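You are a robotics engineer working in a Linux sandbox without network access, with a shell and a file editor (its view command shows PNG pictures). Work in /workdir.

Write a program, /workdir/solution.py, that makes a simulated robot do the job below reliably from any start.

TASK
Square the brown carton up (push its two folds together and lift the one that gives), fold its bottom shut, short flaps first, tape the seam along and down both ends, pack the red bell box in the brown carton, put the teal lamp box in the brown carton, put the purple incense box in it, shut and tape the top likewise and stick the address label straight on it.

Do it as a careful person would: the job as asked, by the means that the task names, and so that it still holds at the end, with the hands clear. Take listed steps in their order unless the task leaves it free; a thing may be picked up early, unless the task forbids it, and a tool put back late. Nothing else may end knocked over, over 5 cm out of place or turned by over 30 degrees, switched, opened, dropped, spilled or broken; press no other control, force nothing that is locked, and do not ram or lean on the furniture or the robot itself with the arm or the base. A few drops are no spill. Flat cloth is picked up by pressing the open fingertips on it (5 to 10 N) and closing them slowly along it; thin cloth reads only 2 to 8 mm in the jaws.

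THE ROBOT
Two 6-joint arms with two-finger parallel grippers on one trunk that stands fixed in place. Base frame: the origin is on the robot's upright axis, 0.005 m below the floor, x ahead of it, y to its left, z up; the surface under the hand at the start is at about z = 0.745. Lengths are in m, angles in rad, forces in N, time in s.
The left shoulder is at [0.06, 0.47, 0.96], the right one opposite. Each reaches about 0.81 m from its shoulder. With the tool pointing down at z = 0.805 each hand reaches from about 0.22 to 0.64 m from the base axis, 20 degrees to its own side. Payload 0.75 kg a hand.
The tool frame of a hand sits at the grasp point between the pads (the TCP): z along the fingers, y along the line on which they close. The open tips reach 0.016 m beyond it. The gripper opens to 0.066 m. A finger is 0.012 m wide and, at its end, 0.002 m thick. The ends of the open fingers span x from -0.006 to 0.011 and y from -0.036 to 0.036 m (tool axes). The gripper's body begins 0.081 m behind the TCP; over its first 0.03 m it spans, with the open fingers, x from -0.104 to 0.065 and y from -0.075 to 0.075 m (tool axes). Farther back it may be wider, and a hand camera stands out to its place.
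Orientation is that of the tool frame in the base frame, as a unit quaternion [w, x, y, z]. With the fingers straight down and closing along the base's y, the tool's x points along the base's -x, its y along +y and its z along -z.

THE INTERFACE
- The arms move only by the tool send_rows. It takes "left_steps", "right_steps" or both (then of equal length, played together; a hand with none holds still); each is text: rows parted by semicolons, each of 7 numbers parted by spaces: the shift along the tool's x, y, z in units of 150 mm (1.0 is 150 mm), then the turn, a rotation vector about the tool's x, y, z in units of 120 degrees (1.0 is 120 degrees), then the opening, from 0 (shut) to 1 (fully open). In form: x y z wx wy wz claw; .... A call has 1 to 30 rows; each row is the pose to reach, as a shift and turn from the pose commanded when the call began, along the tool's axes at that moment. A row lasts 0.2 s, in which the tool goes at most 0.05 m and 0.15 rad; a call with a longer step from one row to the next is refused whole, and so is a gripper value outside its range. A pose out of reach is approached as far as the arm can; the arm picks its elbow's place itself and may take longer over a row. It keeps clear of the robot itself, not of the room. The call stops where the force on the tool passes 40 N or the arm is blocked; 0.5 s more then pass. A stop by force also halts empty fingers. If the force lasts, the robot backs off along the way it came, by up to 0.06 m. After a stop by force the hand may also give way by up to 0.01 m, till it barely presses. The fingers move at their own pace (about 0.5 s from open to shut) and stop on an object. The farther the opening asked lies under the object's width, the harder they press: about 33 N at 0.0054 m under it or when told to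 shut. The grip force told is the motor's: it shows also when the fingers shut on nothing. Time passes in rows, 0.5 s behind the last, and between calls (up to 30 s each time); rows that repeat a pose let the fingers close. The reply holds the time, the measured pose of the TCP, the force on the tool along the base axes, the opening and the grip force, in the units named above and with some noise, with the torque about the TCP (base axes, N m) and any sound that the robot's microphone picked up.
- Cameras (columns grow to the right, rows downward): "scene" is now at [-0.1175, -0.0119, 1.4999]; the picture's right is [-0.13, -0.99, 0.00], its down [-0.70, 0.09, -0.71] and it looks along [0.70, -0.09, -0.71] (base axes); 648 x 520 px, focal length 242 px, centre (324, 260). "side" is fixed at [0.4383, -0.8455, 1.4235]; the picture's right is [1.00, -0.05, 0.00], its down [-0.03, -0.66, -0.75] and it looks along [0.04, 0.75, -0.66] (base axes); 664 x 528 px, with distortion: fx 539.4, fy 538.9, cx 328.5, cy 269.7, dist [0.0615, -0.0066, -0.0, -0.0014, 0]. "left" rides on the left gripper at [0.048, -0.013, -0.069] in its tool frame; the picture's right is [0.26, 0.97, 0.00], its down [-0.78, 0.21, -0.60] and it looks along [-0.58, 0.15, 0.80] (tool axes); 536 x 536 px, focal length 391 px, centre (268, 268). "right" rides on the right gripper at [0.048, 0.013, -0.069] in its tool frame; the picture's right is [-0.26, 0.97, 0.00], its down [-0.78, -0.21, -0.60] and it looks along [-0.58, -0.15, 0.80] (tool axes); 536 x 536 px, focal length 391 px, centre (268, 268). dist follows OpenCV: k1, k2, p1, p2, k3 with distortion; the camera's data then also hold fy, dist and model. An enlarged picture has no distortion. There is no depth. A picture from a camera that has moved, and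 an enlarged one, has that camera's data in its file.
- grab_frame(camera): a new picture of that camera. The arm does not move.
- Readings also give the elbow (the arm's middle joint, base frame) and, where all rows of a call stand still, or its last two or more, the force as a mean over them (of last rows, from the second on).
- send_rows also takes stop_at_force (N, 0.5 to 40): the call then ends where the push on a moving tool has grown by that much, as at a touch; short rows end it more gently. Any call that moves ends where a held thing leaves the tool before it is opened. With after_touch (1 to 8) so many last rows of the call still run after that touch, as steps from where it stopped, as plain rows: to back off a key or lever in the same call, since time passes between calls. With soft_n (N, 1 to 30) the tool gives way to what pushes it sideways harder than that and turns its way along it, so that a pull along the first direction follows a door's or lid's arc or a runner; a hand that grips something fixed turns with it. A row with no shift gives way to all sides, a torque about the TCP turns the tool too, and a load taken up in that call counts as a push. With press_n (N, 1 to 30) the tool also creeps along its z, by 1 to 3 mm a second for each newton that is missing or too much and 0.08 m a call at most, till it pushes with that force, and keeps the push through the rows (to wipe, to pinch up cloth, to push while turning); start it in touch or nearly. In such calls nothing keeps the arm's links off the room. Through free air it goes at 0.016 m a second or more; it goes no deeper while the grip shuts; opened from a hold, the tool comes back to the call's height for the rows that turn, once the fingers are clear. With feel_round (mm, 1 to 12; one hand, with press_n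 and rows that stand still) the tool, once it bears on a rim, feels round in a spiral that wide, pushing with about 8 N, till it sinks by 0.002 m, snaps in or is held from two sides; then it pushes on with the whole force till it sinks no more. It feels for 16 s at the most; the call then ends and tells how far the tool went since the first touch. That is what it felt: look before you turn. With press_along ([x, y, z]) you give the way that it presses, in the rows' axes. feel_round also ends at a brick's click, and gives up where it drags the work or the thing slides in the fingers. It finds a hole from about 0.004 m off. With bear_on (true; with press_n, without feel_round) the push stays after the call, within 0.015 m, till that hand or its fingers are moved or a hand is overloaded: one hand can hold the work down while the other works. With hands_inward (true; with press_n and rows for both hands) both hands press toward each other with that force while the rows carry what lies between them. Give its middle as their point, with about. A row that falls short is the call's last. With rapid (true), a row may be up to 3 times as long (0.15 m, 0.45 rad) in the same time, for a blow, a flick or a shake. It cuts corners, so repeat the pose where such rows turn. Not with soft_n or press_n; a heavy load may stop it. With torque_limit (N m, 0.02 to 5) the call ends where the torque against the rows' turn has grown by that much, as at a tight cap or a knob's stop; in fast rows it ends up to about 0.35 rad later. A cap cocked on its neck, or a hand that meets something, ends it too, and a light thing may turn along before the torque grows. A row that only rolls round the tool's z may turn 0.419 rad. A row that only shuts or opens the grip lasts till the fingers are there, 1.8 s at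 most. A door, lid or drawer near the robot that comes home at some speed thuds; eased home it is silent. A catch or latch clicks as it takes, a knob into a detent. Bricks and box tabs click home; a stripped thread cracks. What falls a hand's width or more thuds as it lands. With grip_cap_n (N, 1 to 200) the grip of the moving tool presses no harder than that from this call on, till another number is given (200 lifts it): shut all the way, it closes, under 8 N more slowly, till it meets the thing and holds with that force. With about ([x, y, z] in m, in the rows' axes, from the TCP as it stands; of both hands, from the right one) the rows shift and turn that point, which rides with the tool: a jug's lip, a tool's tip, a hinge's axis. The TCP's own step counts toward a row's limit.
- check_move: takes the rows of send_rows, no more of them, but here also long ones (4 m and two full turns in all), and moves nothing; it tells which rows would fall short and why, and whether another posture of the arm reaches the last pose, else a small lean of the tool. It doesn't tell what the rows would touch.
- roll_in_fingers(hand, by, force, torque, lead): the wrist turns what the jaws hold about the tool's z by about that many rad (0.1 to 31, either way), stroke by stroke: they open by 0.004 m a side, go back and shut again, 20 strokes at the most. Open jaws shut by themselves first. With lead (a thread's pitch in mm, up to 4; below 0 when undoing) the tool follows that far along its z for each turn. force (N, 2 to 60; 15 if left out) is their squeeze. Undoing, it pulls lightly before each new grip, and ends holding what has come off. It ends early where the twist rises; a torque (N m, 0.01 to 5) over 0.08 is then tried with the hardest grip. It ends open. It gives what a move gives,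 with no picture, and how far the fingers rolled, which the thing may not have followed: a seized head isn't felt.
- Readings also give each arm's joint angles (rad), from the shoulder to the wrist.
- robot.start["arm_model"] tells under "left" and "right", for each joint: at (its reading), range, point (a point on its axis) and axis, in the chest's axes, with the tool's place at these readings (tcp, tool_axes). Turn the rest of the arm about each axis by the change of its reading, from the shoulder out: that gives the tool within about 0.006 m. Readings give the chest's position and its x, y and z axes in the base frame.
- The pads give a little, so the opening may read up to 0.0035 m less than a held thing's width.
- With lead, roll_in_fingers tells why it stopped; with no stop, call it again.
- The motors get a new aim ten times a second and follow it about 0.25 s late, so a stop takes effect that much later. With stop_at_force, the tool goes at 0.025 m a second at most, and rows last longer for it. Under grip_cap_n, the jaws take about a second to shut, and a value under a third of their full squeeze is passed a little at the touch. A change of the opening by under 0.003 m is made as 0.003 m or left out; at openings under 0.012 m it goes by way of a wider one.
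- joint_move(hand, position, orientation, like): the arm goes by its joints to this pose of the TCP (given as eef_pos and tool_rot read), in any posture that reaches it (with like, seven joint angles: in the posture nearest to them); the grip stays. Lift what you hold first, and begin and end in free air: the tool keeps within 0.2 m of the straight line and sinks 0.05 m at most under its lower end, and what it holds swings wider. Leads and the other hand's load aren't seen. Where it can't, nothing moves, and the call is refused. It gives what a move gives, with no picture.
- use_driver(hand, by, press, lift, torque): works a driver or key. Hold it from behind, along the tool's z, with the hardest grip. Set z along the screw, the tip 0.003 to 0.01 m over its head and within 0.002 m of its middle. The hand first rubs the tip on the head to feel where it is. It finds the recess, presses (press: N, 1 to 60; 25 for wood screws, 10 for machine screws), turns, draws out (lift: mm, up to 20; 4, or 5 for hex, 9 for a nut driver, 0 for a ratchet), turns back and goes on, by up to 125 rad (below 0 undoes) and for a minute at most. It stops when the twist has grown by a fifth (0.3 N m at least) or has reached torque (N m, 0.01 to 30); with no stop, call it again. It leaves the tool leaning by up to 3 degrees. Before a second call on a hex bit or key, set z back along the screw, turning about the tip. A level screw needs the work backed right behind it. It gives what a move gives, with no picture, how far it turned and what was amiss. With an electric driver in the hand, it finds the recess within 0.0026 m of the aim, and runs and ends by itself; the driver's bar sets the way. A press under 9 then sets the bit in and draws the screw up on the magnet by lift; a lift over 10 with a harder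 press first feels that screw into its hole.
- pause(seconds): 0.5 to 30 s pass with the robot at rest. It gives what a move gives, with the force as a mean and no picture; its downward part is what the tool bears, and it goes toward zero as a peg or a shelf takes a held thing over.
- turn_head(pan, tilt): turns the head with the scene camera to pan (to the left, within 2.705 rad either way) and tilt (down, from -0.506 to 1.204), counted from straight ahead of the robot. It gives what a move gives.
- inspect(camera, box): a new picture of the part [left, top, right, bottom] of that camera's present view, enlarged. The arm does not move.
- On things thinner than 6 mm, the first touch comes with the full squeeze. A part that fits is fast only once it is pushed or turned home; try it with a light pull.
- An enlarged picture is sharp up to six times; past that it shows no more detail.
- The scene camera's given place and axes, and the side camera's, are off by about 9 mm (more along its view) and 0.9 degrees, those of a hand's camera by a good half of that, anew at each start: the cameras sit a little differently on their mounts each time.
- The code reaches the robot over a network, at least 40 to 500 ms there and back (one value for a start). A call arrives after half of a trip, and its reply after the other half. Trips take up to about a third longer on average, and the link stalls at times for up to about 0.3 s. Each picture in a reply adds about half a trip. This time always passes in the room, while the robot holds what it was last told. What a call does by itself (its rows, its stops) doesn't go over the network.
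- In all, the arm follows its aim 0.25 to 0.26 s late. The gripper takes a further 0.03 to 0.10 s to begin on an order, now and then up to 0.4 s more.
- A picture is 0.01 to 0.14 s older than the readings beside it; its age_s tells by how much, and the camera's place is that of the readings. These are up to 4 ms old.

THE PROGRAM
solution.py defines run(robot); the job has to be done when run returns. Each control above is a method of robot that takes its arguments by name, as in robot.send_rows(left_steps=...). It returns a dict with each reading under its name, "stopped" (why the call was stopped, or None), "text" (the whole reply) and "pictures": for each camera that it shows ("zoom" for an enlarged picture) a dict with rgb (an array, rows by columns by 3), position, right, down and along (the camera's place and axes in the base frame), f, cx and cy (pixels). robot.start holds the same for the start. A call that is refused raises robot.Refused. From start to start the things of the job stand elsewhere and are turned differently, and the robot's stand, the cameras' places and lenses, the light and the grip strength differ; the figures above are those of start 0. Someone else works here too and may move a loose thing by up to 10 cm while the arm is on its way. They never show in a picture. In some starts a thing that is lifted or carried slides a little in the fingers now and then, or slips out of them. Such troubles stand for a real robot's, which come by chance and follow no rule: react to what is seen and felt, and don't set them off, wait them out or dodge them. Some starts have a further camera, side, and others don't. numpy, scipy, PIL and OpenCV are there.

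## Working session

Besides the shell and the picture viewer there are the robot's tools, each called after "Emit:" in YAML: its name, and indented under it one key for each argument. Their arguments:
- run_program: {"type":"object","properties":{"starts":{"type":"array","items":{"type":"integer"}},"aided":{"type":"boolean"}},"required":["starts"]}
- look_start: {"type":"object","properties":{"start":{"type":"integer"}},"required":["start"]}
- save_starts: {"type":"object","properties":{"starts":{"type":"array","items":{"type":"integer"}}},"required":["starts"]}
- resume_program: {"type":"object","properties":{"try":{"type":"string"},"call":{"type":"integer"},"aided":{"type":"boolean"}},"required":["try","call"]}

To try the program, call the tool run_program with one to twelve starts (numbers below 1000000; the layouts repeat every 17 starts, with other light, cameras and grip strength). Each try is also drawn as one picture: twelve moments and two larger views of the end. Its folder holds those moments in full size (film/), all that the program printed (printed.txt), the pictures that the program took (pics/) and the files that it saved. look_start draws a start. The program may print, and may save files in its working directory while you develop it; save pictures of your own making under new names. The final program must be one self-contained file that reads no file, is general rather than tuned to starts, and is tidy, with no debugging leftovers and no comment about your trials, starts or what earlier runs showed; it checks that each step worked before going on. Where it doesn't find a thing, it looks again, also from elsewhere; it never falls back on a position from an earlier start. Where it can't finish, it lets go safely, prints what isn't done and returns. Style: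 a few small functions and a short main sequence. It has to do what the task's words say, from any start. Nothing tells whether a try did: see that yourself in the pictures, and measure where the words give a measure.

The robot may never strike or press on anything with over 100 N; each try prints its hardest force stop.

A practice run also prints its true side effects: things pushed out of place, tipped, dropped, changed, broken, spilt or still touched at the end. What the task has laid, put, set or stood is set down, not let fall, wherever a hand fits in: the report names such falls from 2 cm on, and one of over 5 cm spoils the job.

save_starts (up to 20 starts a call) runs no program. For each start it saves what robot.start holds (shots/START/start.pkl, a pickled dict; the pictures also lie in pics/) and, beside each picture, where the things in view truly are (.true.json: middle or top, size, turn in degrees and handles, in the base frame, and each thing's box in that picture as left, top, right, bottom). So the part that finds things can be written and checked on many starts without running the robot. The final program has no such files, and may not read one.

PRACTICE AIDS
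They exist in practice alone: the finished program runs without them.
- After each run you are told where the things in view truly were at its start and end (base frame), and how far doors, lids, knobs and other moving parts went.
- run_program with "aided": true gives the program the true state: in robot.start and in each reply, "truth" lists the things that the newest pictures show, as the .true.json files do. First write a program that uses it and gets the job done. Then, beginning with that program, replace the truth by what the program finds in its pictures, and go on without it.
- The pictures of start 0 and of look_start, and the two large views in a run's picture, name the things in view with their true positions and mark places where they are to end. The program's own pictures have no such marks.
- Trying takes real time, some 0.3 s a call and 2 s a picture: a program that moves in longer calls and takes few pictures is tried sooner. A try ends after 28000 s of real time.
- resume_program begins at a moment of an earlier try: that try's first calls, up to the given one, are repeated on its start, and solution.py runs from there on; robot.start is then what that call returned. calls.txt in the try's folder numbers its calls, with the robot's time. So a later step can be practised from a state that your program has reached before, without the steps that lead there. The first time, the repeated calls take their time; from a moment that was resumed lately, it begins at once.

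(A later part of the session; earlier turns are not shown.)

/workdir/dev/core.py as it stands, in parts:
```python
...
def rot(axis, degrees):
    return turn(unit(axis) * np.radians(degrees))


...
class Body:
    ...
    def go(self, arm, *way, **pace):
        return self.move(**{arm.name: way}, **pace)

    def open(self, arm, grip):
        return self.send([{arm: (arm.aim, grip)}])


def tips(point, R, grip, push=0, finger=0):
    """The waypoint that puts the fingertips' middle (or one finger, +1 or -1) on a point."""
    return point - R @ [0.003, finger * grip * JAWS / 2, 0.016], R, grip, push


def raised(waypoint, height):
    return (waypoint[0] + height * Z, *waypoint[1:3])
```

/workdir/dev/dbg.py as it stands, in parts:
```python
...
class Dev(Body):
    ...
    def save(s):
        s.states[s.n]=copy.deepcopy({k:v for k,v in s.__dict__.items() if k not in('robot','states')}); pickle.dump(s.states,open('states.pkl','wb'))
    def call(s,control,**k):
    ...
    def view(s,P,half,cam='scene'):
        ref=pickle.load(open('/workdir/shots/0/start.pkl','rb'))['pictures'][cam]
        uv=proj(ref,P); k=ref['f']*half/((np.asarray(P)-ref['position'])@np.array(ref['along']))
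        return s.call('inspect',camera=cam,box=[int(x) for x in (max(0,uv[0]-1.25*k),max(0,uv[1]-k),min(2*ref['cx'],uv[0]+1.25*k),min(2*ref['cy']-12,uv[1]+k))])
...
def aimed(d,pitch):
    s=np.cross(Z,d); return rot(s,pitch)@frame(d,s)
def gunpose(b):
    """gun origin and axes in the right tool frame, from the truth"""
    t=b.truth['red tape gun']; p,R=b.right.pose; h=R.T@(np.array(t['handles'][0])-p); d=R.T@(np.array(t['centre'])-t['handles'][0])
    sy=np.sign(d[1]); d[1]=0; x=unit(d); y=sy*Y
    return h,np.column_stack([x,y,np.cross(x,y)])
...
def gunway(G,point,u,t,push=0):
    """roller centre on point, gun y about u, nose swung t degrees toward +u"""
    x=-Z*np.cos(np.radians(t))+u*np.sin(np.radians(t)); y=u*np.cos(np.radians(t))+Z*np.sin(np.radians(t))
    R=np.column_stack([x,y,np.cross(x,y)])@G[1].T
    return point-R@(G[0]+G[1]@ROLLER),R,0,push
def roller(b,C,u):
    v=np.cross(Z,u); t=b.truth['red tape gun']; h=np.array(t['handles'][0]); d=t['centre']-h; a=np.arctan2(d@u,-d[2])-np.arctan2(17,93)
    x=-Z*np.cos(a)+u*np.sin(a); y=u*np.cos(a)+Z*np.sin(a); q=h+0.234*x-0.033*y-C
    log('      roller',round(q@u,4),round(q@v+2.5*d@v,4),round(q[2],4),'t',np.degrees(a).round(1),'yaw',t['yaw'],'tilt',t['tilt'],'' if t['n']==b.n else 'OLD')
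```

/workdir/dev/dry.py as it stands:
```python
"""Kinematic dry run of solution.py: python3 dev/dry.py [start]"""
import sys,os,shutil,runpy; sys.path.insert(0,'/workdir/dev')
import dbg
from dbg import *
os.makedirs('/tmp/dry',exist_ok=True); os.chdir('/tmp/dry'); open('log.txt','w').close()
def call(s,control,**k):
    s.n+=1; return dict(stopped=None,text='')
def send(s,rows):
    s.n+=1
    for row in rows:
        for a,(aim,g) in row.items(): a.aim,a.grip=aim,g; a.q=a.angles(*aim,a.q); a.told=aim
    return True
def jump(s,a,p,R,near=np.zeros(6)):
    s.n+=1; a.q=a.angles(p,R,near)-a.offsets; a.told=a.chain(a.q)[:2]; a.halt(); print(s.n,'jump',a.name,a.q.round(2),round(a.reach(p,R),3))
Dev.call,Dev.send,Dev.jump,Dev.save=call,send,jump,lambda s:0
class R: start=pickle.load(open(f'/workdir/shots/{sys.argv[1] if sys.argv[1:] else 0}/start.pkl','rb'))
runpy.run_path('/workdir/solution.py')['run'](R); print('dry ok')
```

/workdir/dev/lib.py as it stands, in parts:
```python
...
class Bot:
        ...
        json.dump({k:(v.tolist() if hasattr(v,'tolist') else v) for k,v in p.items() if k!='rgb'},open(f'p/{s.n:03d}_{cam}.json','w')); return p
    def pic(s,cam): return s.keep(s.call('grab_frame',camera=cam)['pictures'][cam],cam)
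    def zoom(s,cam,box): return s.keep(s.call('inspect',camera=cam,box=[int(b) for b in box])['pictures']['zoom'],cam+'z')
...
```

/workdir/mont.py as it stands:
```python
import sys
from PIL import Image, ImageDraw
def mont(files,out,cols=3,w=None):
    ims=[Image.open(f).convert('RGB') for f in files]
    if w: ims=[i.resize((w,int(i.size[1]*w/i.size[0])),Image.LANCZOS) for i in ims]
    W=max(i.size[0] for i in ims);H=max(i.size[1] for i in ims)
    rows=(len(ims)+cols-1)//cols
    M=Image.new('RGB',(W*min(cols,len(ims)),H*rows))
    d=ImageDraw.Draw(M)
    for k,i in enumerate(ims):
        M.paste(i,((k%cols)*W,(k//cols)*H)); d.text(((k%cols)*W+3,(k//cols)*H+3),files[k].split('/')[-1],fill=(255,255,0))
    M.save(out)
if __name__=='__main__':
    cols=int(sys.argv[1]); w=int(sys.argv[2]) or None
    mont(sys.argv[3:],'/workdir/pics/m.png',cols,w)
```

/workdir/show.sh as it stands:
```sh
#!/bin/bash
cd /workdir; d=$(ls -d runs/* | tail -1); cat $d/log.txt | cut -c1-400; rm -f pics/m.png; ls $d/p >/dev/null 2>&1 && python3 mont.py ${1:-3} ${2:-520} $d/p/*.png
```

View /workdir/pics/m.png

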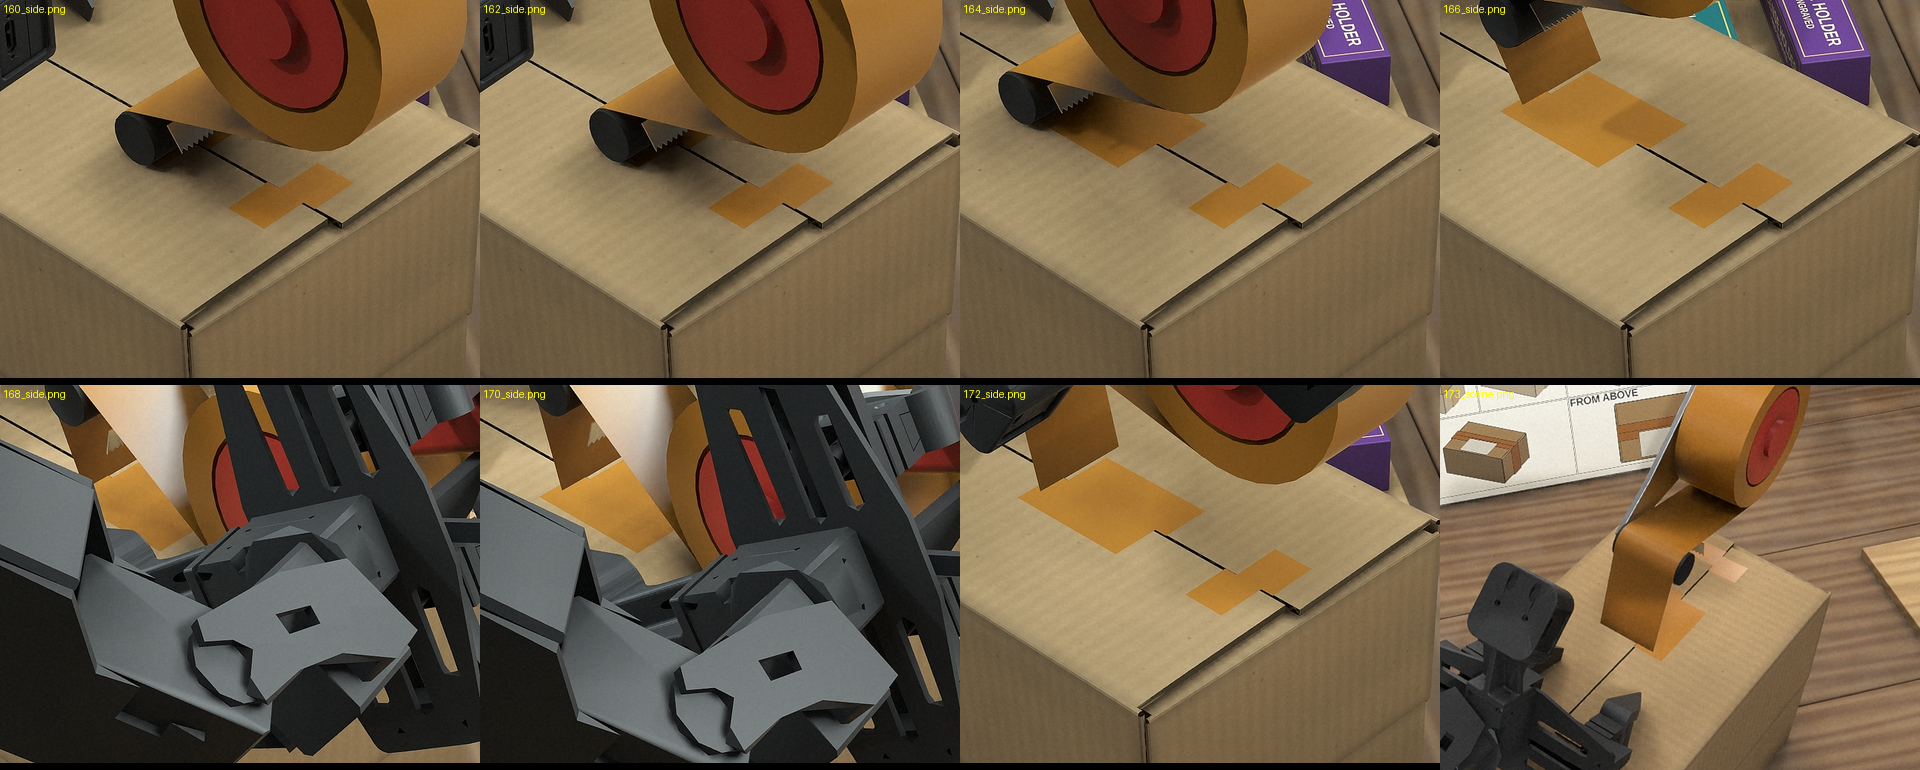

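```bash
cd /workdir
cat > solution.py <<'EOF'
import sys; sys.path.insert(0,'/workdir/dev')
from dbg import *
def run(robot):
    b=Dev(robot,('043_start0',171)); l,r=b.left,b.right
    C=np.array([0.3935,-0.1555,0.934]); u=rot(Z,-45)@X; v=np.cross(Z,u)
    G=gunpose(b); V=C+0.04*u+0.05*Z
    rr=0.0125
    W=lambda p,t,push=0:gunway(G,p,u,t,push)
    def rep(tag,cam='scene'):
        b.rep(tag,arms='r'); roller(b,C,u); b.view(V,0.14,cam)
    for z in (0.1,0.12,0.14,0.17,0.2):
        b.go(r,W(C+z*Z-0.01*u,-40),step=0.006); rep('lift')
    b.go(l,raised(l.goal,0.06),step=0.006); rep('left off')
    b.call('pause',seconds=10); rep('later')
    b.save()
EOF
python3 dev/dry.py
```

```text
dry ok
```

Emit:
resume_program:
  try: "043_start0"
  call: 171
  aided: true

```text
start 0: the program ran to its end; ended at 447 s after 14 calls; force stops 0; side effects: order gun is still touched; picture: runs/044_start0/film.png
truly, at the start (base frame, m): brown carton middle [0.411, -0.132, 0.747], turned -82.0 degrees; red bell box middle [0.431, 0.189, 0.794], turned -82.0 degrees; brown carton inside top [0.367, -0.138, 0.833], turned -82.0 degrees; teal lamp box middle [0.445, 0.09, 0.787], turned -82.0 degrees; purple incense box middle [0.522, 0.151, 0.775], turned -82.0 degrees; address label middle [0.3, 0.12, 0.832], turned -82.0 degrees; label feeder middle [0.325, 0.124, 0.794], turned -82.0 degrees; order board middle [0.394, 0.133, 0.751], turned -82.0 degrees; brown carton back bottom flap middle [0.342, -0.313, 0.756], turned to 0.0 degrees (shut 90.0, open 0.0); brown carton front bottom flap middle [0.318, -0.145, 0.747], turned to 0.0 degrees (shut 90.0, open 0.0); brown carton back wall middle [0.435, -0.3, 0.756], turned to 178.0 degrees (shut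 90.0, open 0.0); brown carton left bottom flap middle [0.317, -0.11, 0.753], turned to 0.0 degrees (shut 90.0, open 0.0); brown carton left wall middle [0.406, -0.097, 0.753], turned to 2.0 degrees (shut 90.0, open 0.0); brown carton right bottom flap middle [0.351, -0.348, 0.75], turned to -0.0 degrees (shut 90.0, open 0.0); brown carton right wall middle [0.44, -0.335, 0.75], turned to 2.0 degrees (shut 90.0, open 0.0); brown carton left top flap middle [0.495, -0.085, 0.753], turned to 0.0 degrees (shut 90.0, open 0.0)
truly, at the end (base frame, m): brown carton middle [0.328, -0.215, 0.881], turned -45.0 degrees; red bell box middle [0.431, 0.189, 0.794], turned -82.0 degrees; brown carton inside top [0.39, -0.154, 0.926], turned -45.0 degrees; teal lamp box middle [0.445, 0.09, 0.787], turned -82.0 degrees; purple incense box middle [0.522, 0.152, 0.775], turned -82.0 degrees; address label middle [0.3, 0.12, 0.832], turned -82.0 degrees; brown carton left bottom flap middle [0.336, -0.101, 0.928], turned to 90.0 degrees (shut 90.0, open 0.0); red tape gun middle [0.475, -0.238, 1.212], turned 135.0 degrees; brown carton front bottom flap middle [0.359, -0.185, 0.932], turned to 90.3 degrees (shut 90.0, open 0.0); brown carton back bottom flap middle [0.426, -0.128, 0.932], turned to 90.3 degrees (shut 90.0, open 0.0); brown carton left wall middle [0.307, -0.07, 0.881], turned to 87.7 degrees (shut 90.0, open 0.0); brown carton back wall middle [0.457, -0.098, 0.881], turned to 92.3 degrees (shut 90.0, open 0.0); brown carton right bottom flap middle [0.449, -0.212, 0.924], turned to 95.7 degrees (shut 90.0, open 0.0); brown carton left top flap middle [0.308, -0.07, 0.791], turned to 1.3 degrees (shut 90.0, open 0.0); brown carton right wall middle [0.478, -0.243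, 0.881], turned to 87.7 degrees (shut 90.0, open 0.0); brown carton front top flap middle [0.33, -0.214, 0.787], turned to 2.1 degrees (shut 90.0, open 0.0)
truly, parts that move: brown carton back bottom flap turns from 90 (shut) to 0 (open) degrees: 0 at the start, 0 to 90.3 on the way, 90.3 at the end; brown carton front bottom flap turns from 90 (shut) to 0 (open) degrees: 0 at the start, 0 to 90.3 on the way, 90.3 at the end; brown carton back wall turns from 90 (shut) to 0 (open) degrees: 178 at the start, 92.3 to 178 on the way, 92.3 at the end; brown carton left bottom flap turns from 90 (shut) to 0 (open) degrees: 0 at the start, 0 to 90.1 on the way, 90 at the end; brown carton left wall turns from 90 (shut) to 0 (open) degrees: 2 at the start, 2 to 87.7 on the way, 87.7 at the end; brown carton right bottom flap turns from 90 (shut) to 0 (open) degrees: -0 at the start, -0 to 95.7 on the way, 95.7 at the end; brown carton right wall turns from 90 (shut) to 0 (open) degrees: 2 at the start, 2 to 87.7 on the way, 87.7 at the end; brown carton left top flap turns from 90 (shut) to 0 (open) degrees: 0 at the start, 0 to 1.3 on the way, 1.3 at the end
```

```bash
cd /workdir && ./show.sh 4 440
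```

```text
[172] send_rows: None ['heard: snap']
[172] lift | r [ 0.489 -0.262  1.174] e[0 1 2] a0.8 F[  2   0 -11] w21.8 r0.42
      carton [0.328, -0.215, 0.881] yaw-45.0 tilt90 bbf=90 fbf=90 ftf=2 lbf=90 ltf=1 lw=88 rbf=96 rw=88 
      roller -0.0106 -0.0011 0.1008 t -39.6 yaw 135.0 tilt 90 
[174] lift | r [ 0.488 -0.261  1.194] e[-2  2  2] a1.0 F[  2   2 -10] w21.8 r0.43
      carton [0.328, -0.215, 0.881] yaw-45.0 tilt90 bbf=90 fbf=90 ftf=2 lbf=90 ltf=1 lw=88 rbf=96 rw=88 
      roller -0.0133 -0.0011 0.1222 t -40.1 yaw 135.0 tilt 91 
[176] lift | r [ 0.488 -0.262  1.214] e[-1  1  2] a0.8 F[  2   1 -10] w21.8 r0.44
      carton [0.328, -0.215, 0.881] yaw-45.0 tilt90 bbf=90 fbf=90 ftf=2 lbf=90 ltf=1 lw=88 rbf=96 rw=88 
      roller -0.0105 -0.0018 0.1399 t -39.3 yaw 135.0 tilt 90 
[178] lift | r [ 0.487 -0.261  1.246] e[-2  1  4] a1.2 F[ -9  -1 -12] w21.8 r0.46
      carton [0.328, -0.215, 0.881] yaw-45.0 tilt90 bbf=90 fbf=90 ftf=2 lbf=90 ltf=1 lw=88 rbf=96 rw=88 
      roller -0.0112 0.0011 0.1719 t -39.3 yaw 135.0 tilt 91 
[180] lift | r [ 0.486 -0.261  1.275] e[-3  2  3] a1.1 F[-13   0 -12] w21.8 r0.48
      carton [0.328, -0.215, 0.881] yaw-45.0 tilt90 bbf=90 fbf=90 ftf=2 lbf=90 ltf=1 lw=88 rbf=96 rw=88 
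      roller -0.0119 -0.0018 0.2009 t -39.3 yaw 135.0 tilt 91 
[182] left off | r [ 0.487 -0.261  1.275] e[-3  2  3] a1.1 F[-12   0 -12] w21.8 r0.48
      carton [0.328, -0.215, 0.881] yaw-45.0 tilt90 bbf=90 fbf=90 ftf=2 lbf=90 ltf=1 lw=88 rbf=96 rw=88 
      roller -0.0122 -0.0007 0.2021 t -39.7 yaw 135.0 tilt 91 
[184] later | r [ 0.487 -0.261  1.275] e[-3  2  3] a1.1 F[-13  -1 -12] w21.8 r0.48
      carton [0.328, -0.215, 0.881] yaw-45.0 tilt90 bbf=90 fbf=90 ftf=2 lbf=90 ltf=1 lw=88 rbf=96 rw=88 
      roller -0.0122 -0.0007 0.2021 t -39.7 yaw 135.0 tilt 91 
```

View /workdir/pics/m.png

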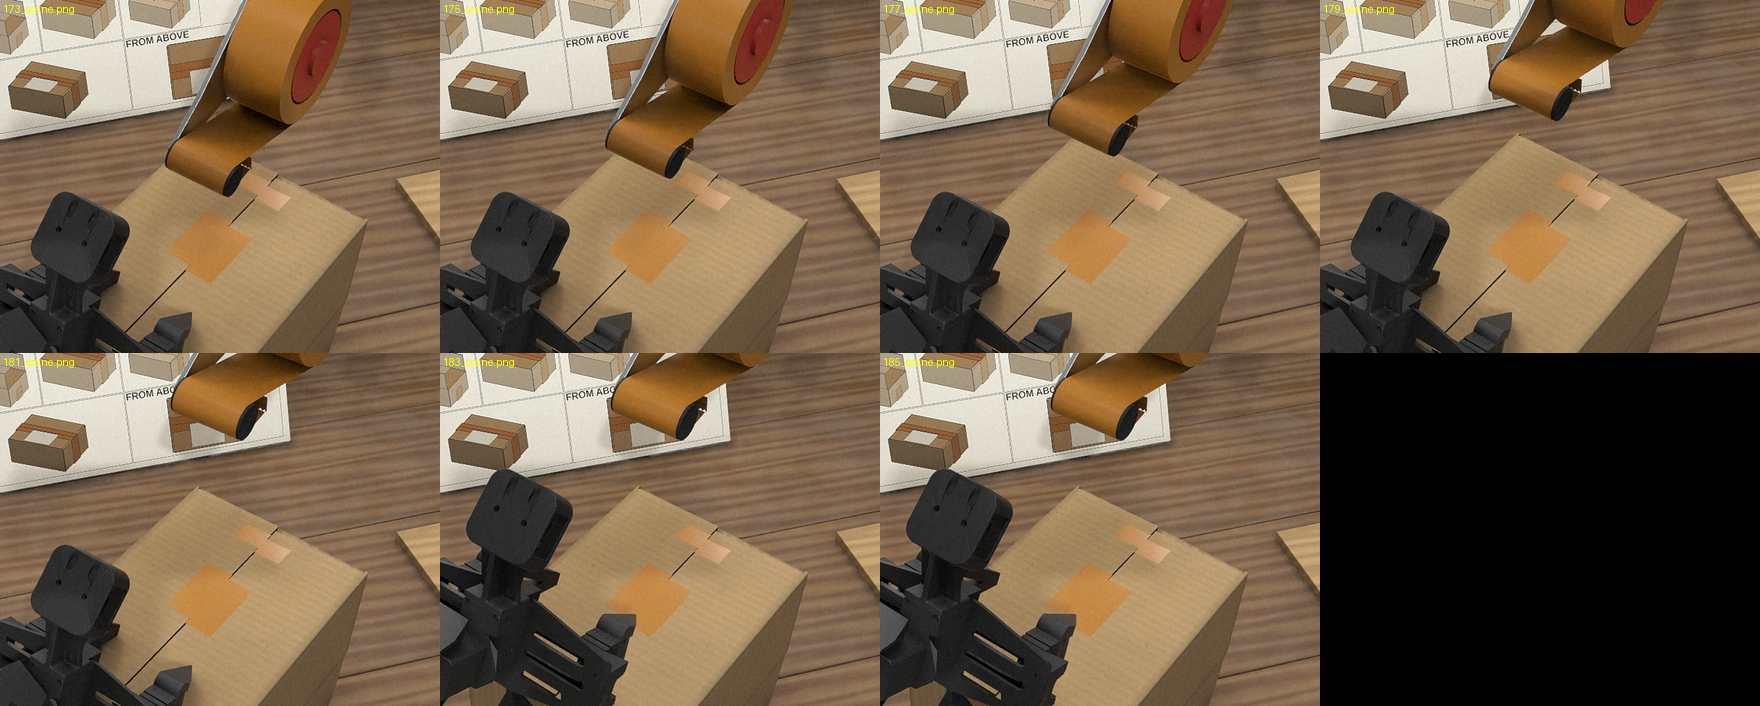

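```bash
cd /workdir
cat > solution.py <<'EOF'
import sys; sys.path.insert(0,'/workdir/dev')
from dbg import *
def run(robot):
    b=Dev(robot,('044_start0',180)); l,r=b.left,b.right
    C=np.array([0.3925,-0.1565,0.934]); u=rot(Z,-45)@X; v=np.cross(Z,u)
    G=gunpose(b); V=C+0.12*u-0.02*Z
    rr=0.0125; E=C+0.1233*u
    W=lambda p,t,push=0:gunway(G,p,u,t,push)
    def rep(tag,cam='right'):
        b.rep(tag,arms='r'); roller(b,C,u)
        if cam: b.call('grab_frame',camera='right') if cam=='right' else b.view(V,0.12,cam)
    b.go(r,W(E+0.06*u+0.1*Z,-40),W(E+0.04*u-0.04*Z,-60),step=0.015)
    for f in (4,8,12,16):
        b.go(r,W(E+rr*u-0.04*Z,-60,-f*u),step=0.004); rep(f'touch {f}',None)
    rep('')
    b.go(r,W(E+rr*u-0.005*Z,-60,-16*u),step=0.004); rep('up')
    b.go(r,W(E+rr*u+0.02*Z,-45),W(E+0.02*Z,-20),W(E+0.02*Z-0.02*u,-10),step=0.006); rep('top','side')
    b.go(r,W(E+0.12*Z-0.04*u,-10),step=0.006); rep('top','side')
    b.save()
EOF
python3 dev/dry.py
```

```text
dry ok
```

Emit:
resume_program:
  try: "044_start0"
  call: 180
  aided: true

```text
start 0: the program ran to its end; ended at 461 s after 13 calls; force stops 0; side effects: order gun is still touched; carton back bottom is still touched; carton front bottom is still touched; picture: runs/045_start0/film.png
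truly, at the start (base frame, m): brown carton middle [0.411, -0.132, 0.747], turned -82.0 degrees; red bell box middle [0.431, 0.189, 0.794], turned -82.0 degrees; brown carton inside top [0.367, -0.138, 0.833], turned -82.0 degrees; teal lamp box middle [0.445, 0.09, 0.787], turned -82.0 degrees; purple incense box middle [0.522, 0.151, 0.775], turned -82.0 degrees; address label middle [0.3, 0.12, 0.832], turned -82.0 degrees; label feeder middle [0.325, 0.124, 0.794], turned -82.0 degrees; order board middle [0.394, 0.133, 0.751], turned -82.0 degrees; brown carton back bottom flap middle [0.342, -0.313, 0.756], turned to 0.0 degrees (shut 90.0, open 0.0); brown carton front bottom flap middle [0.318, -0.145, 0.747], turned to 0.0 degrees (shut 90.0, open 0.0); brown carton back wall middle [0.435, -0.3, 0.756], turned to 178.0 degrees (shut 90.0, open 0.0); brown carton left bottom flap middle [0.317, -0.11, 0.753], turned to 0.0 degrees (shut 90.0, open 0.0); brown carton left wall middle [0.406, -0.097, 0.753], turned to 2.0 degrees (shut 90.0, open 0.0); brown carton right bottom flap middle [0.351, -0.348, 0.75], turned to -0.0 degrees (shut 90.0, open 0.0); brown carton right wall middle [0.44, -0.335, 0.75], turned to 2.0 degrees (shut 90.0, open 0.0); brown carton left top flap middle [0.495, -0.085, 0.753], turned to 0.0 degrees (shut 90.0, open 0.0)
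truly, at the end (base frame, m): brown carton middle [0.33, -0.208, 0.881], turned -42.0 degrees; red bell box middle [0.431, 0.189, 0.794], turned -82.0 degrees; brown carton inside top [0.389, -0.144, 0.926], turned -42.0 degrees; teal lamp box middle [0.445, 0.09, 0.787], turned -82.0 degrees; purple incense box middle [0.522, 0.152, 0.775], turned -82.0 degrees; address label middle [0.3, 0.12, 0.832], turned -82.0 degrees; brown carton left bottom flap middle [0.332, -0.094, 0.928], turned to 90.0 degrees (shut 90.0, open 0.0); brown carton front bottom flap middle [0.359, -0.176, 0.932], turned to 90.3 degrees (shut 90.0, open 0.0); brown carton left wall middle [0.301, -0.064, 0.881], turned to 87.7 degrees (shut 90.0, open 0.0); brown carton back bottom flap middle [0.423, -0.116, 0.932], turned to 90.3 degrees (shut 90.0, open 0.0); red tape gun middle [0.505, -0.266, 1.182], turned 121.0 degrees; brown carton back wall middle [0.452, -0.084, 0.881], turned to 92.3 degrees (shut 90.0, open 0.0); brown carton right bottom flap middle [0.45, -0.198, 0.924], turned to 95.7 degrees (shut 90.0, open 0.0); brown carton left top flap middle [0.302, -0.064, 0.791], turned to 1.3 degrees (shut 90.0, open 0.0); brown carton front top flap middle [0.331, -0.207, 0.787], turned to 1.7 degrees (shut 90.0, open 0.0); brown carton right wall middle [0.481, -0.228, 0.881], turned to 87.7 degrees (shut 90.0, open 0.0)
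truly, parts that move: brown carton back bottom flap turns from 90 (shut) to 0 (open) degrees: 0 at the start, 0 to 90.3 on the way, 90.3 at the end; brown carton front bottom flap turns from 90 (shut) to 0 (open) degrees: 0 at the start, 0 to 90.3 on the way, 90.3 at the end; brown carton back wall turns from 90 (shut) to 0 (open) degrees: 178 at the start, 92.3 to 178 on the way, 92.3 at the end; brown carton left bottom flap turns from 90 (shut) to 0 (open) degrees: 0 at the start, 0 to 90 on the way, 90 at the end; brown carton left wall turns from 90 (shut) to 0 (open) degrees: 2 at the start, 2 to 87.7 on the way, 87.7 at the end; brown carton right bottom flap turns from 90 (shut) to 0 (open) degrees: -0 at the start, -0 to 95.7 on the way, 95.7 at the end; brown carton right wall turns from 90 (shut) to 0 (open) degrees: 2 at the start, 2 to 87.7 on the way, 87.7 at the end; brown carton left top flap turns from 90 (shut) to 0 (open) degrees: 0 at the start, 0 to 1.3 on the way, 1.3 at the end
```

```bash
cd /workdir && ./show.sh 4 440
```

```text
[182] send_rows: None ['heard: rip']
[182] touch 4 | r [ 0.617 -0.394  0.974] e[-1 -1  2] a2.3 F[18 -7 -9] w21.8 r0.47
      carton [0.329, -0.215, 0.881] yaw-45.0 tilt90 bbf=90 fbf=90 ftf=2 lbf=90 ltf=1 lw=88 rw=88 
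      roller 0.1376 0.0028 -0.0471 t -57.2 yaw 135.0 tilt 91 
[183] touch 8 | r [ 0.617 -0.394  0.973] e[-1  0  2] a2.3 F[ 13  -8 -10] w21.8 r0.47
      carton [0.329, -0.215, 0.881] yaw-45.0 tilt90 bbf=90 fbf=90 ftf=2 lbf=90 ltf=1 lw=88 rw=88 
      roller 0.1369 -0.0 -0.0481 t -57.2 yaw 135.0 tilt 91 
[184] touch 12 | r [ 0.616 -0.388  0.973] e[-2  6  1] a3.0 F[ 18  -7 -10] w21.8 r0.47
      carton [0.33, -0.212, 0.881] yaw-44.0 tilt90 bbf=90 fbf=90 ftf=2 lbf=90 ltf=1 lw=88 rw=88 
      roller 0.1344 0.0046 -0.0536 t -55.4 yaw 135.0 tilt 91 
[185] touch 16 | r [ 0.613 -0.38   0.972] e[-5 14  0] a3.6 F[18 -5 -9] w21.8 r0.47
      carton [0.33, -0.208, 0.881] yaw-42.0 tilt90 bbf=90 fbf=90 ftf=2 lbf=90 ltf=1 lw=88 rw=88 
      roller 0.1281 0.0088 -0.0562 t -55.0 yaw 135.0 tilt 91 
[185]  | r [ 0.613 -0.38   0.972] e[-5 14  0] a3.6 F[18 -5 -9] w21.8 r0.47
      carton [0.33, -0.208, 0.881] yaw-42.0 tilt90 bbf=90 fbf=90 ftf=2 lbf=90 ltf=1 lw=88 rw=88 
      roller 0.1281 0.0088 -0.0562 t -55.0 yaw 135.0 tilt 91 
[187] send_rows: None ['heard: rip']
[187] up | r [ 0.611 -0.377  1.007] e[-7 17  1] a4.6 F[ 10  -5 -12] w22.2 r0.47
      carton [0.33, -0.208, 0.881] yaw-42.0 tilt90 bbf=90 fbf=90 ftf=2 lbf=90 ltf=1 lw=88 rw=88 
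      roller 0.1279 0.0078 -0.0265 t -53.3 yaw 136.0 tilt 91 
[190] top | r [ 0.504 -0.281  1.149] e[ 0  0 -1] a0.3 F[12  2 -4] w21.8 r0.40
      carton [0.33, -0.208, 0.881] yaw-42.0 tilt90 bbf=90 fbf=90 ftf=2 lbf=90 ltf=1 lw=88 rbf=96 rw=88 
      roller 0.1068 0.0092 0.0146 t -8.7 yaw 121.0 tilt 92 
[192] send_rows: None ['heard: snap']
[192] top | r [ 0.489 -0.266  1.251] e[-1  1  1] a0.2 F[  2   1 -11] w21.8 r0.46
      carton [0.33, -0.208, 0.881] yaw-42.0 tilt90 bbf=90 fbf=90 ftf=2 lbf=90 ltf=1 lw=88 rbf=96 rw=88 
      roller 0.0863 0.0085 0.1166 t -8.7 yaw 121.0 tilt 92 
```

View /workdir/pics/m.png

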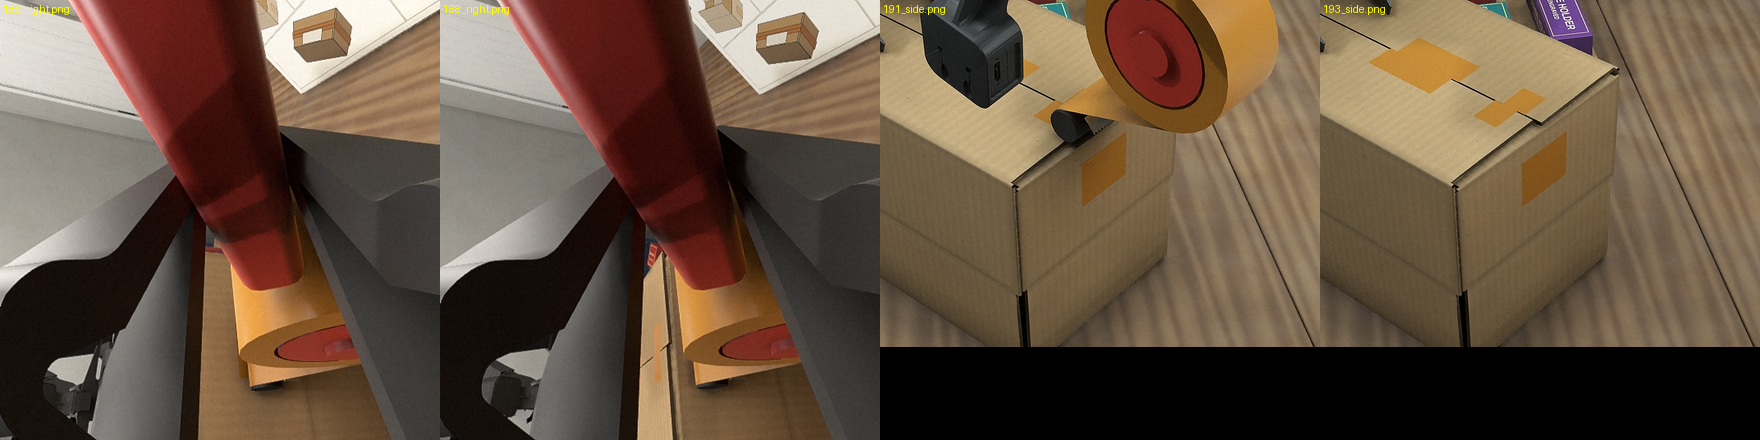

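```bash
cd /workdir
cat > solution.py <<'EOF'
import sys; sys.path.insert(0,'/workdir/dev')
from dbg import *
def run(robot):
    b=Dev(robot,('040_start0',140)); l,r=b.left,b.right
    C=np.array([0.3935,-0.1555,0.934]); u=rot(Z,-45)@X; v=np.cross(Z,u)
    G=gunpose(b); r.weight=4; V=C
    E=C+0.1233*u; F=C-0.1233*u; rr=0.0125
    W=lambda p,t,push=0:gunway(G,p,u,t,push)
    def rep(tag,cam='side'):
        b.rep(tag); roller(b,C,u); b.view(V,0.2,cam)
    def step(w):
        b.go(r,w,step=0.005); roller(b,C,u)
    b.go(r,W(E+0.08*u+0.03*Z,0),W(E+0.04*u-0.06*Z,-60),step=0.015)
    for z in np.arange(-0.06,0.021,0.008): step(W(E+rr*u+z*Z,-60,-5*u))
    b.go(r,W(E+0.005*u+0.022*Z,-10),W(E-0.005*u+0.02*Z,-10),step=0.01)
    for x in np.arange(0.118,0.0,-0.007): step(W(C+rr*Z+x*u,-8,-9*Z))
    rep('half')
    R=aimed(rot(Z,-85)@X,30); H=C-0.06*u+0.068*v
    b.go(l,raised(l.goal,0.04),tips(H+0.04*Z,R,1)); b.open(l,0); b.go(l,tips(H+0.004*Z,R,0,-12*Z),step=0.008); rep('side hold')
    for x in np.arange(-0.01,-0.121,-0.011): step(W(C+rr*Z+x*u,-8,-9*Z))
    rep('end')
    b.go(r,W(F+0.018*Z,0),W(F+0.018*Z-0.01*u,30),W(F+0.008*Z-0.02*u,60),step=0.01); rep('turned')
    for z in np.arange(-0.0,-0.061,-0.01): step(W(F-rr*u+z*Z,60,5*u))
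    rep('down')
    b.go(r,W(F-0.04*u-0.06*Z,45),W(F-0.1*u-0.04*Z,20),W(F-0.1*u+0.05*Z,0),step=0.01); rep('cut')
    b.view(V,0.2); b.save()
EOF
python3 dev/dry.py
```

```text
Traceback (most recent call last):
  File "/workdir/dev/dry.py", line 17, in <module>
    runpy.run_path('/workdir/solution.py')['run'](R); print('dry ok')
    ~~~~~~~~~~~~~~~~~~~~~~~~~~~~~~~~~~~~~~~~~~~~~^^^
  File "/workdir/solution.py", line 20, in run
    for x in np.arange(-0.01,-0.121,-0.011): step(W(C+rr*Z+x*u,-8,-9*Z))
                                             ~~~~^^^^^^^^^^^^^^^^^^^^^^^
  File "/workdir/solution.py", line 12, in step
    b.go(r,w,step=0.005); roller(b,C,u)
    ~~~~^^^^^^^^^^^^^^^^
  File "/workdir/dev/core.py", line 252, in go
    return self.move(**{arm.name: way}, **pace)
           ~~~~~~~~~^^^^^^^^^^^^^^^^^^^^^^^^^^^
  File "/workdir/dev/core.py", line 215, in move
    rows = self.close_rows({arm: arm.commands(path[1:]) for arm, path in paths.items()})
                                 ~~~~~~~~~~~~^^^^^^^^^^
  File "/workdir/dev/core.py", line 160, in commands
    raise Failed(f"the {self.name} hand cannot reach {pose[0].round(3)} {self.reach(*pose):.3f} {motors.round(2)}")
core.Failed: the right hand cannot reach [ 0.369 -0.143  1.149] 0.361 [ 0.82 -0.31  2.06  0.17  0.11  3.07]
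```

```bash
cd /workdir && python3 - <<'EOF'
import sys,pickle; sys.path.insert(0,'dev')
from dbg import *
L=pickle.load(open('dev/layouts.pkl','rb'))
print(type(L)); 
k=list(L)[0] if isinstance(L,dict) else 0
print(L[k])
EOF
cat dev/kin.py | head -80; cat shots/0/pics/*scene*.true.json | head -c 2500
```

```text
<class 'dict'>
{'brown carton': {'name': 'brown carton', 'centre': [0.411, -0.132, 0.747], 'size': [0.24, 0.101, 0.004], 'yaw': -82.0, 'tilt': 0, 'foot_top_z': [0.745, 0.748], 'box': [93, 0, 108, 146]}, 'red bell box': {'name': 'red bell box', 'centre': [0.431, 0.189, 0.794], 'size': [0.05, 0.05, 0.075], 'yaw': -82.0, 'tilt': 0, 'foot_top_z': [0.757, 0.832], 'box': [300, 183, 395, 295]}, 'brown carton inside': {'name': 'brown carton inside', 'top': [0.367, -0.138, 0.833], 'size': [0.228, 0.158], 'yaw': -82.0}, 'teal lamp box': {'name': 'teal lamp box', 'centre': [0.445, 0.09, 0.787], 'size': [0.052, 0.052, 0.06], 'yaw': -82.0, 'tilt': 0, 'foot_top_z': [0.757, 0.817], 'box': [174, 159, 256, 264]}, 'purple incense box': {'name': 'purple incense box', 'centre': [0.522, 0.151, 0.775], 'size': [0.13, 0.042, 0.036], 'yaw': -82.0, 'tilt': 0, 'foot_top_z': [0.757, 0.793], 'box': [186, 257, 335, 331]}, 'address label': {'name': 'address label', 'centre': [0.3, 0.12, 0.832], 'size': [0.076, 0.114, 0.0], 'yaw': -82.0, 'tilt': 0, 'foot_top_z': [0.831, 0.833], 'box': [248, 0, 430, 149]}, 'label feeder': {'name': 'label feeder', 'centre': [0.325, 0.124, 0.794], 'size': [0.12, 0.118, 0.075], 'yaw': -82.0, 'tilt': 0, 'foot_top_z': [0.757, 0.832], 'box': [205, 0, 472, 194]}, 'order board': {'name': 'order board', 'centre': [0.394, 0.133, 0.751], 'size': [0.2, 0.32, 0.012], 'yaw': -82.0, 'tilt': 0, 'foot_top_z': [0.745, 0.757], 'box': [156, 0, 484, 316]}, 'brown carton back bottom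 flap': {'name': 'brown carton back bottom flap', 'centre': [0.342, -0.313, 0.756], 'handles': [[0.313, -0.357, 0.756]], 'moves': 'turns', 'axis': [0.14, -0.99, 0.0], 'pivot': [0.385, -0.307, 0.756], 'now': 0.0, 'shut_open': [90.0, 0.0]}, 'brown carton front bottom flap': {'name': 'brown carton front bottom flap', 'centre': [0.318, -0.145, 0.747], 'handles': [[0.278, -0.111, 0.747]], 'moves': 'turns', 'axis': [-0.14, 0.99, 0.0], 'pivot': [0.361, -0.139, 0.747], 'now': 0.0, 'shut_open': [90.0, 0.0]}, 'brown carton back wall': {'name': 'brown carton back wall', 'centre': [0.435, -0.3, 0.756], 'moves': 'turns', 'axis': [-0.99, -0.14, 0.0], 'pivot': [0.452, -0.419, 0.754], 'now': 178.0, 'shut_open': [90.0, 0.0]}, 'brown carton left bottom flap': {'name': 'brown carton left bottom flap', 'centre': [0.317, -0.11, 0.753], 'handles': [[0.286, -0.142, 0.754]], 'moves': 'turns', 'axis': [0.14, -0.99, 0.03], 'pivot': [0.36, -0.104, 0.753], 'now': 0.0, 'shut_open': [90.0, 0.0], 'box': [50, 0, 93, 10]}, 'brown carton left wall': {'name': 'brown carton left wall', 'centre': [0.406, -0.097, 0.753], 'moves': 'turns', 'axis': [-0.99, -0.14, 0.0], 'pivot': [0.418, -0.181, 0.755], 'now': 2.0, 'shut_open': [90.0, 0.0], 'box': [0, 0, 106, 147]}, 'brown carton right bottom flap': {'name': 'brown carton right bottom flap', 'centre': [0.351, -0.348, 0.75], 'handles': [[0.312, -0.325, 0.749]], 'moves': 'turns', 'axis': [-0.14, 0.99, -0.03], 'pivot': [0.393, -0.342, 0.75], 'now': -0.0, 'shut_open': [90.0, 0.0]}, 'brown carton right wall': {'name': 'brown carton right wall', 'centre': [0.44, -0.335, 0.75], 'moves': 'turns', 'axis': [-0.99, -0.14, 0.0], 'pivot': [0.428, -0.251, 0.748], 'now': 2.0, 'shut_open': [90.0, 0.0]}, 'brown carton left top flap': {'name': 'brown carton left top flap', 'centre':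 [0.495, -0.085, 0.753], 'handles': [[0.53, -0.08, 0.753]], 'moves': 'turns', 'axis': [-0.14, 0.99, -0.03], 'pivot': [0.452, -0.091, 0.753], 'now': 0.0, 'shut_open': [90.0, 0.0], 'box': [0, 132, 86, 152]}}
import numpy as np
from lib import *
SH={'left':np.array([0.06,0.47,0.96]),'right':np.array([0.06,-0.47,0.96])}
L1=np.hypot(0.3,0.06); A1=np.arctan2(0.06,0.3); L2=0.3; L3=0.1997
LO=np.array([-3.054,-1.815,0.035,-3.054,-1.8326,-3.054]); HI=np.array([3.054,1.2217,3.1067,3.054,2.199,3.054])
SG={'right':np.ones(6),'left':np.array([-1,1,1,-1,1,-1.])}
T0=np.array([[0,0,1],[0,1,0],[-1,0,0.]])
def Rx(a): c,s=np.cos(a),np.sin(a); return np.array([[1,0,0],[0,c,-s],[0,s,c]])
def Ry(a): c,s=np.cos(a),np.sin(a); return np.array([[c,0,s],[0,1,0],[-s,0,c]])
def Rz_(a): c,s=np.cos(a),np.sin(a); return np.array([[c,-s,0],[s,c,0],[0,0,1]])
def fk(h,q,jac=False):
    q=np.asarray(q)*SG[h]
    R0=Rz_(q[0]); R1=R0@Ry(q[1]); E=SH[h]+R1@[0.06,0,0.3]
    R2=R1@Ry(q[2]-np.pi/2); W=E+R2@[L2,0,0]; R3=R2@Rx(q[3]); R4=R3@Ry(q[4]); R5=R4@Rx(q[5])
    p=W+R5@[L3,0,0]
    if not jac: return p,R5@T0
    ax=[Z,R0[:,1],R0[:,1],R2[:,0],R3[:,1],R4[:,0]]; pt=[SH[h],SH[h],E,W,W,W]
    J=np.array([np.r_[np.cross(a,p-o),a] for a,o in zip(ax,pt)]).T*SG[h]
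    return p,R5@T0,J,E,W
def ik(h,p,R,near=None):
    W=p-L3*R[:,2]-SH[h]; q0=np.arctan2(W[1],W[0]); r=np.hypot(W[0],W[1]); d=np.hypot(r,W[2])
    if d>L1+L2: return None
    a=np.arccos((L1**2+d*d-L2**2)/(2*L1*d)); e=np.arccos((L1**2+L2**2-d*d)/(2*L1*L2))
    q1=np.arctan2(r,W[2])-a-A1; q2=np.pi-e+A1
    M=(Rz_(q0)@Ry(q1+q2-np.pi/2)).T@R@T0.T
    q4=np.arccos(np.clip(M[0,0],-1,1)); q3=np.arctan2(M[1,0],-M[2,0]); q5=np.arctan2(M[0,1],M[0,2])
    wrap=lambda x:(x+np.pi)%(2*np.pi)-np.pi
    S=[np.array([q0,q1,q2,q3,q4,q5])*SG[h],np.array([q0,q1,q2,wrap(q3+np.pi),-q4,wrap(q5+np.pi)])*SG[h]]
    if near is None: return min(S,key=lambda s:abs(s[3]))
    return min(S,key=lambda s:np.abs(s-near).sum())
def reach(h,p,R): return np.linalg.norm(p-L3*R[:,2]-SH[h])
def q6(r,h): return np.delete(np.array(r[h+'_joint angles']),2)
def boxpts(lo,hi,step=0.01):
    g=[np.linspace(a,b,max(2,int(np.ceil(abs(b-a)/step))+1)) for a,b in zip(lo,hi)]
    P=np.stack(np.meshgrid(*g,indexing='ij'),-1); m=np.ones(P.shape[:3],bool); m[1:-1,1:-1,1:-1]=0
    return P[m]
def handpts(h,g):
    s=1 if h=='right' else -1
    parts={'bar':np.vstack([boxpts([-.02,-.075,-.10],[.025,.075,-.075]),boxpts([-.03,-.03,-.10],[.033,.03,-.09])]),
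     'cam':boxpts([.046,s*.016-.011,-.09],[.066,s*.016+.011,-.069]),
     'd405':np.array([[x,y,z] for x,z in [(-.03,-.1),(-.05,-.11),(-.07,-.095),(-.088,-.082),(-.097,-.092),(-.104,-.104),(-.085,-.118),(-.066,-.128),(-.04,-.125)] for y in (-.025,-.008,.008,.025)]),
     'wrist':boxpts([-.03,-.028,-.23],[.03,.028,-.10],0.015)}
    f=[]
    for t in np.linspace(0,1,7):
        for x in (-.003-.019*t,.009+.021*t):
            for y in (.006*t,.002+.024*t):
                f+=[[x,k*(y+.033*g),.016-.058*t] for k in (1,-1)]
    f+=[[x,k*(.026+.033*g),z] for x in (-.02,.025) for k in (1,-1) for z in (-.055,-.07)]
    parts['fing']=np.array(f)
    return parts
def boxdist(P,c,R,half):
    d=np.abs((P-c)@R)-half
    return np.linalg.norm(np.maximum(d,0),axis=-1)+np.minimum(d.max(-1),0)
def obstacles(T):
    ob={}
    for n in ('red bell box','teal lamp box','purple incense box','label feeder','order board','tape gun board'):
        if n in T: ob[n.split()[-2] if 'box' in n or 'board' in n else 'feeder']=(np.array(T[n]['centre']),rot(Z,T[n]['yaw']),np.array(T[n]['size'])/2)
    if 'red tape gun' in T:
        t=T['red tape gun']; R=rot(Z,t['yaw']); ob['roll']=(np.array(t['centre'])+R@[0.03,0.005,0],R,np.array([.05,.057,.029]))
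    return ob
def clear(h,pose,ob,zt,lim=0.01):
    p,R,g=pose; out=[]
    for k,P in handpts(h,g).items():
        W=p+P@R.T
        if k!='fing' and W[:,2].min()-zt<lim: out.append(f'{k}-table {1000*(W[:,2].min()-zt):.0f}')
        for n,b in ob.items():
            d=boxdist(W,*b).min()
            if d<lim: out.append(f'{k}-{n} {1000*d:.0f}')
    return f'reach {reach(h,p,R):.3f} '+' '.join(out)
if __name__=='__main__':
    import glob
    for f in sorted(glob.glob('/workdir/runs/*/hist.pkl'))[:5]:
        H=pickle.load(open(f,'rb'))[-1]['last']
        for h in SH:
            p,R=fk(h,q6(H,h)); print(h,p-H[h+'_eef_pos'],Rot.from_matrix(R.T@q2R(H[h+'_tool_rot'])).magnitude(),ik(h,p,R,q6(H,h))-q6(H,h))
def check(b,h,poses):
    """log the worst reach / joint-limit trouble along poses"""
    q=q6(b.last,h); bad=[]
    for i,t in enumerate(poses):
        s=ik(h,t[0],t[1],q)
{"time_s": 0.0, "things": [{"name": "brown carton", "centre": [0.411, -0.132, 0.747], "size": [0.24, 0.101, 0.004], "yaw": -82.0, "tilt": 0, "foot_top_z": [0.745, 0.748]}, {"name": "red bell box", "centre": [0.431, 0.189, 0.794], "size": [0.05, 0.05, 0.075], "yaw": -82.0, "tilt": 0, "foot_top_z": [0.757, 0.832], "box": [241, 285, 260, 310]}, {"name": "brown carton inside", "top": [0.367, -0.138, 0.833], "size": [0.228, 0.158], "yaw": -82.0}, {"name": "teal lamp box", "centre": [0.445, 0.09, 0.787], "size": [0.052, 0.052, 0.06], "yaw": -82.0, "tilt": 0, "foot_top_z": [0.757, 0.817], "box": [270, 281, 288, 302]}, {"name": "purple incense box", "centre": [0.522, 0.151, 0.775], "size": [0.13, 0.042, 0.036], "yaw": -82.0, "tilt": 0, "foot_top_z": [0.757, 0.793], "box": [246, 271, 279, 289]}, {"name": "address label", "centre": [0.3, 0.12, 0.832], "size": [0.076, 0.114, 0.0], "yaw": -82.0, "tilt": 0, "foot_top_z":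 [0.831, 0.833], "box": [253, 304, 282, 342]}, {"name": "label feeder", "centre": [0.325, 0.124, 0.794], "size": [0.12, 0.118, 0.075], "yaw": -82.0, "tilt": 0, "foot_top_z": [0.757, 0.832], "box": [247, 297, 290, 344]}, {"name": "order board", "centre": [0.394, 0.133, 0.751], "size": [0.2, 0.32, 0.012], "yaw": -82.0, "tilt": 0, "foot_top_z": [0.745, 0.757], "box": [239, 273, 304, 362]}, {"name": "brown carton back bottom flap", "centre": [0.342, -0.313, 0.756], "handles": [[0.313, -0.357, 0.756]], "moves": "turns", "axis": [0.14, -0.99, 0.0], "pivot": [0.385, -0.307, 0.756], "now": 0.0, "shut_open": [90.0, 0.0], "box": [358, 293, 428, 327]}, {"name": "brown carton front bottom flap", "centre": [0.318, -0.145, 0.747], "handles": [[0.278, -0.111, 0.747]], "moves": "turns", "axis": [-0.14, 0.99, 0.0], "pivot": [0.361, -0.139, 0.747], "now": 0.0, "shut_open": [90.0, 0.0], "box": [315, 308, 384, 341]}, {"name": "brown carton back wall", "centre": [0.435, -0.3, 0.756], "moves": "turns", "axis": [-0.99, -0.14, 0.0], "pivot": [0.452, -0.419, 0.754], "now": 178.0, "shut_open": [90.0, 0.0], "box": [348, 273, 417, 307]}, {"name": "brown carton left bottom flap", "centre": [0.317, -0.11, 0.753], "handles": [[0.286, -0.142, 0.754]], "moves": "turns", "axis": [0.14, -0.99, 0.03], "pivot": [0.36, -0.104, 0.753], "now": 0.0, "shut_open": [90.0, 0.0], "box": [312, 306, 365, 340]}, {"name": "brown carton left wall", "centre": [0.406, -0.097, 0.753], "moves": "turns", "axis": [-0.99, -0.14, 0.0], "pivot": [0.418, -0.181, 0.755], "now": 2.0, "shut_open": [90.0, 0.0], "box"
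```

```bash
cd /workdir && python3 - <<'EOF'
import sys,pickle; sys.path.insert(0,'dev')
from dbg import *
L=pickle.load(open('dev/layouts.pkl','rb'))
print('st  flatmid(x,y) yaw | tableyaw zt | in table frame rel flat mid (depth,left): board  gunboard gunhandle gunyaw | label xy, purple xy')
for s,T in sorted(L.items()):
    c=T['brown carton']; u=rot(Z,c['yaw'])@X; m=np.array(c['centre'])+0.085*u
    B=T['order board']; R=rot(Z,B['yaw']+90)
    f=lambda p:((np.array(p)-m)@R)[:2].round(3)
    g=T.get('red tape gun'); gb=T.get('tape gun board')
    print(s,m[:2].round(3),c['yaw']+90,'|',B['yaw']+90,c['foot_top_z'][0],'|',f(B['centre']),gb and f(gb['centre']),g and f(g['handles'][0]),g and g['yaw'],g and g['handles'][0][:2],'|',T['address label']['centre'][:2],T['purple incense box']['centre'][:2] if 'purple incense box' in T else None)
EOF
```

```text
st  flatmid(x,y) yaw | tableyaw zt | in table frame rel flat mid (depth,left): board  gunboard gunhandle gunyaw | label xy, purple xy
0 [ 0.423 -0.216] 8.0 | 8.0 0.745 | [0.02 0.35] None None None None | [0.3, 0.12] [0.522, 0.151]Traceback (most recent call last):
  File "<stdin>", line 7, in <module>
KeyError: 'order board'
```

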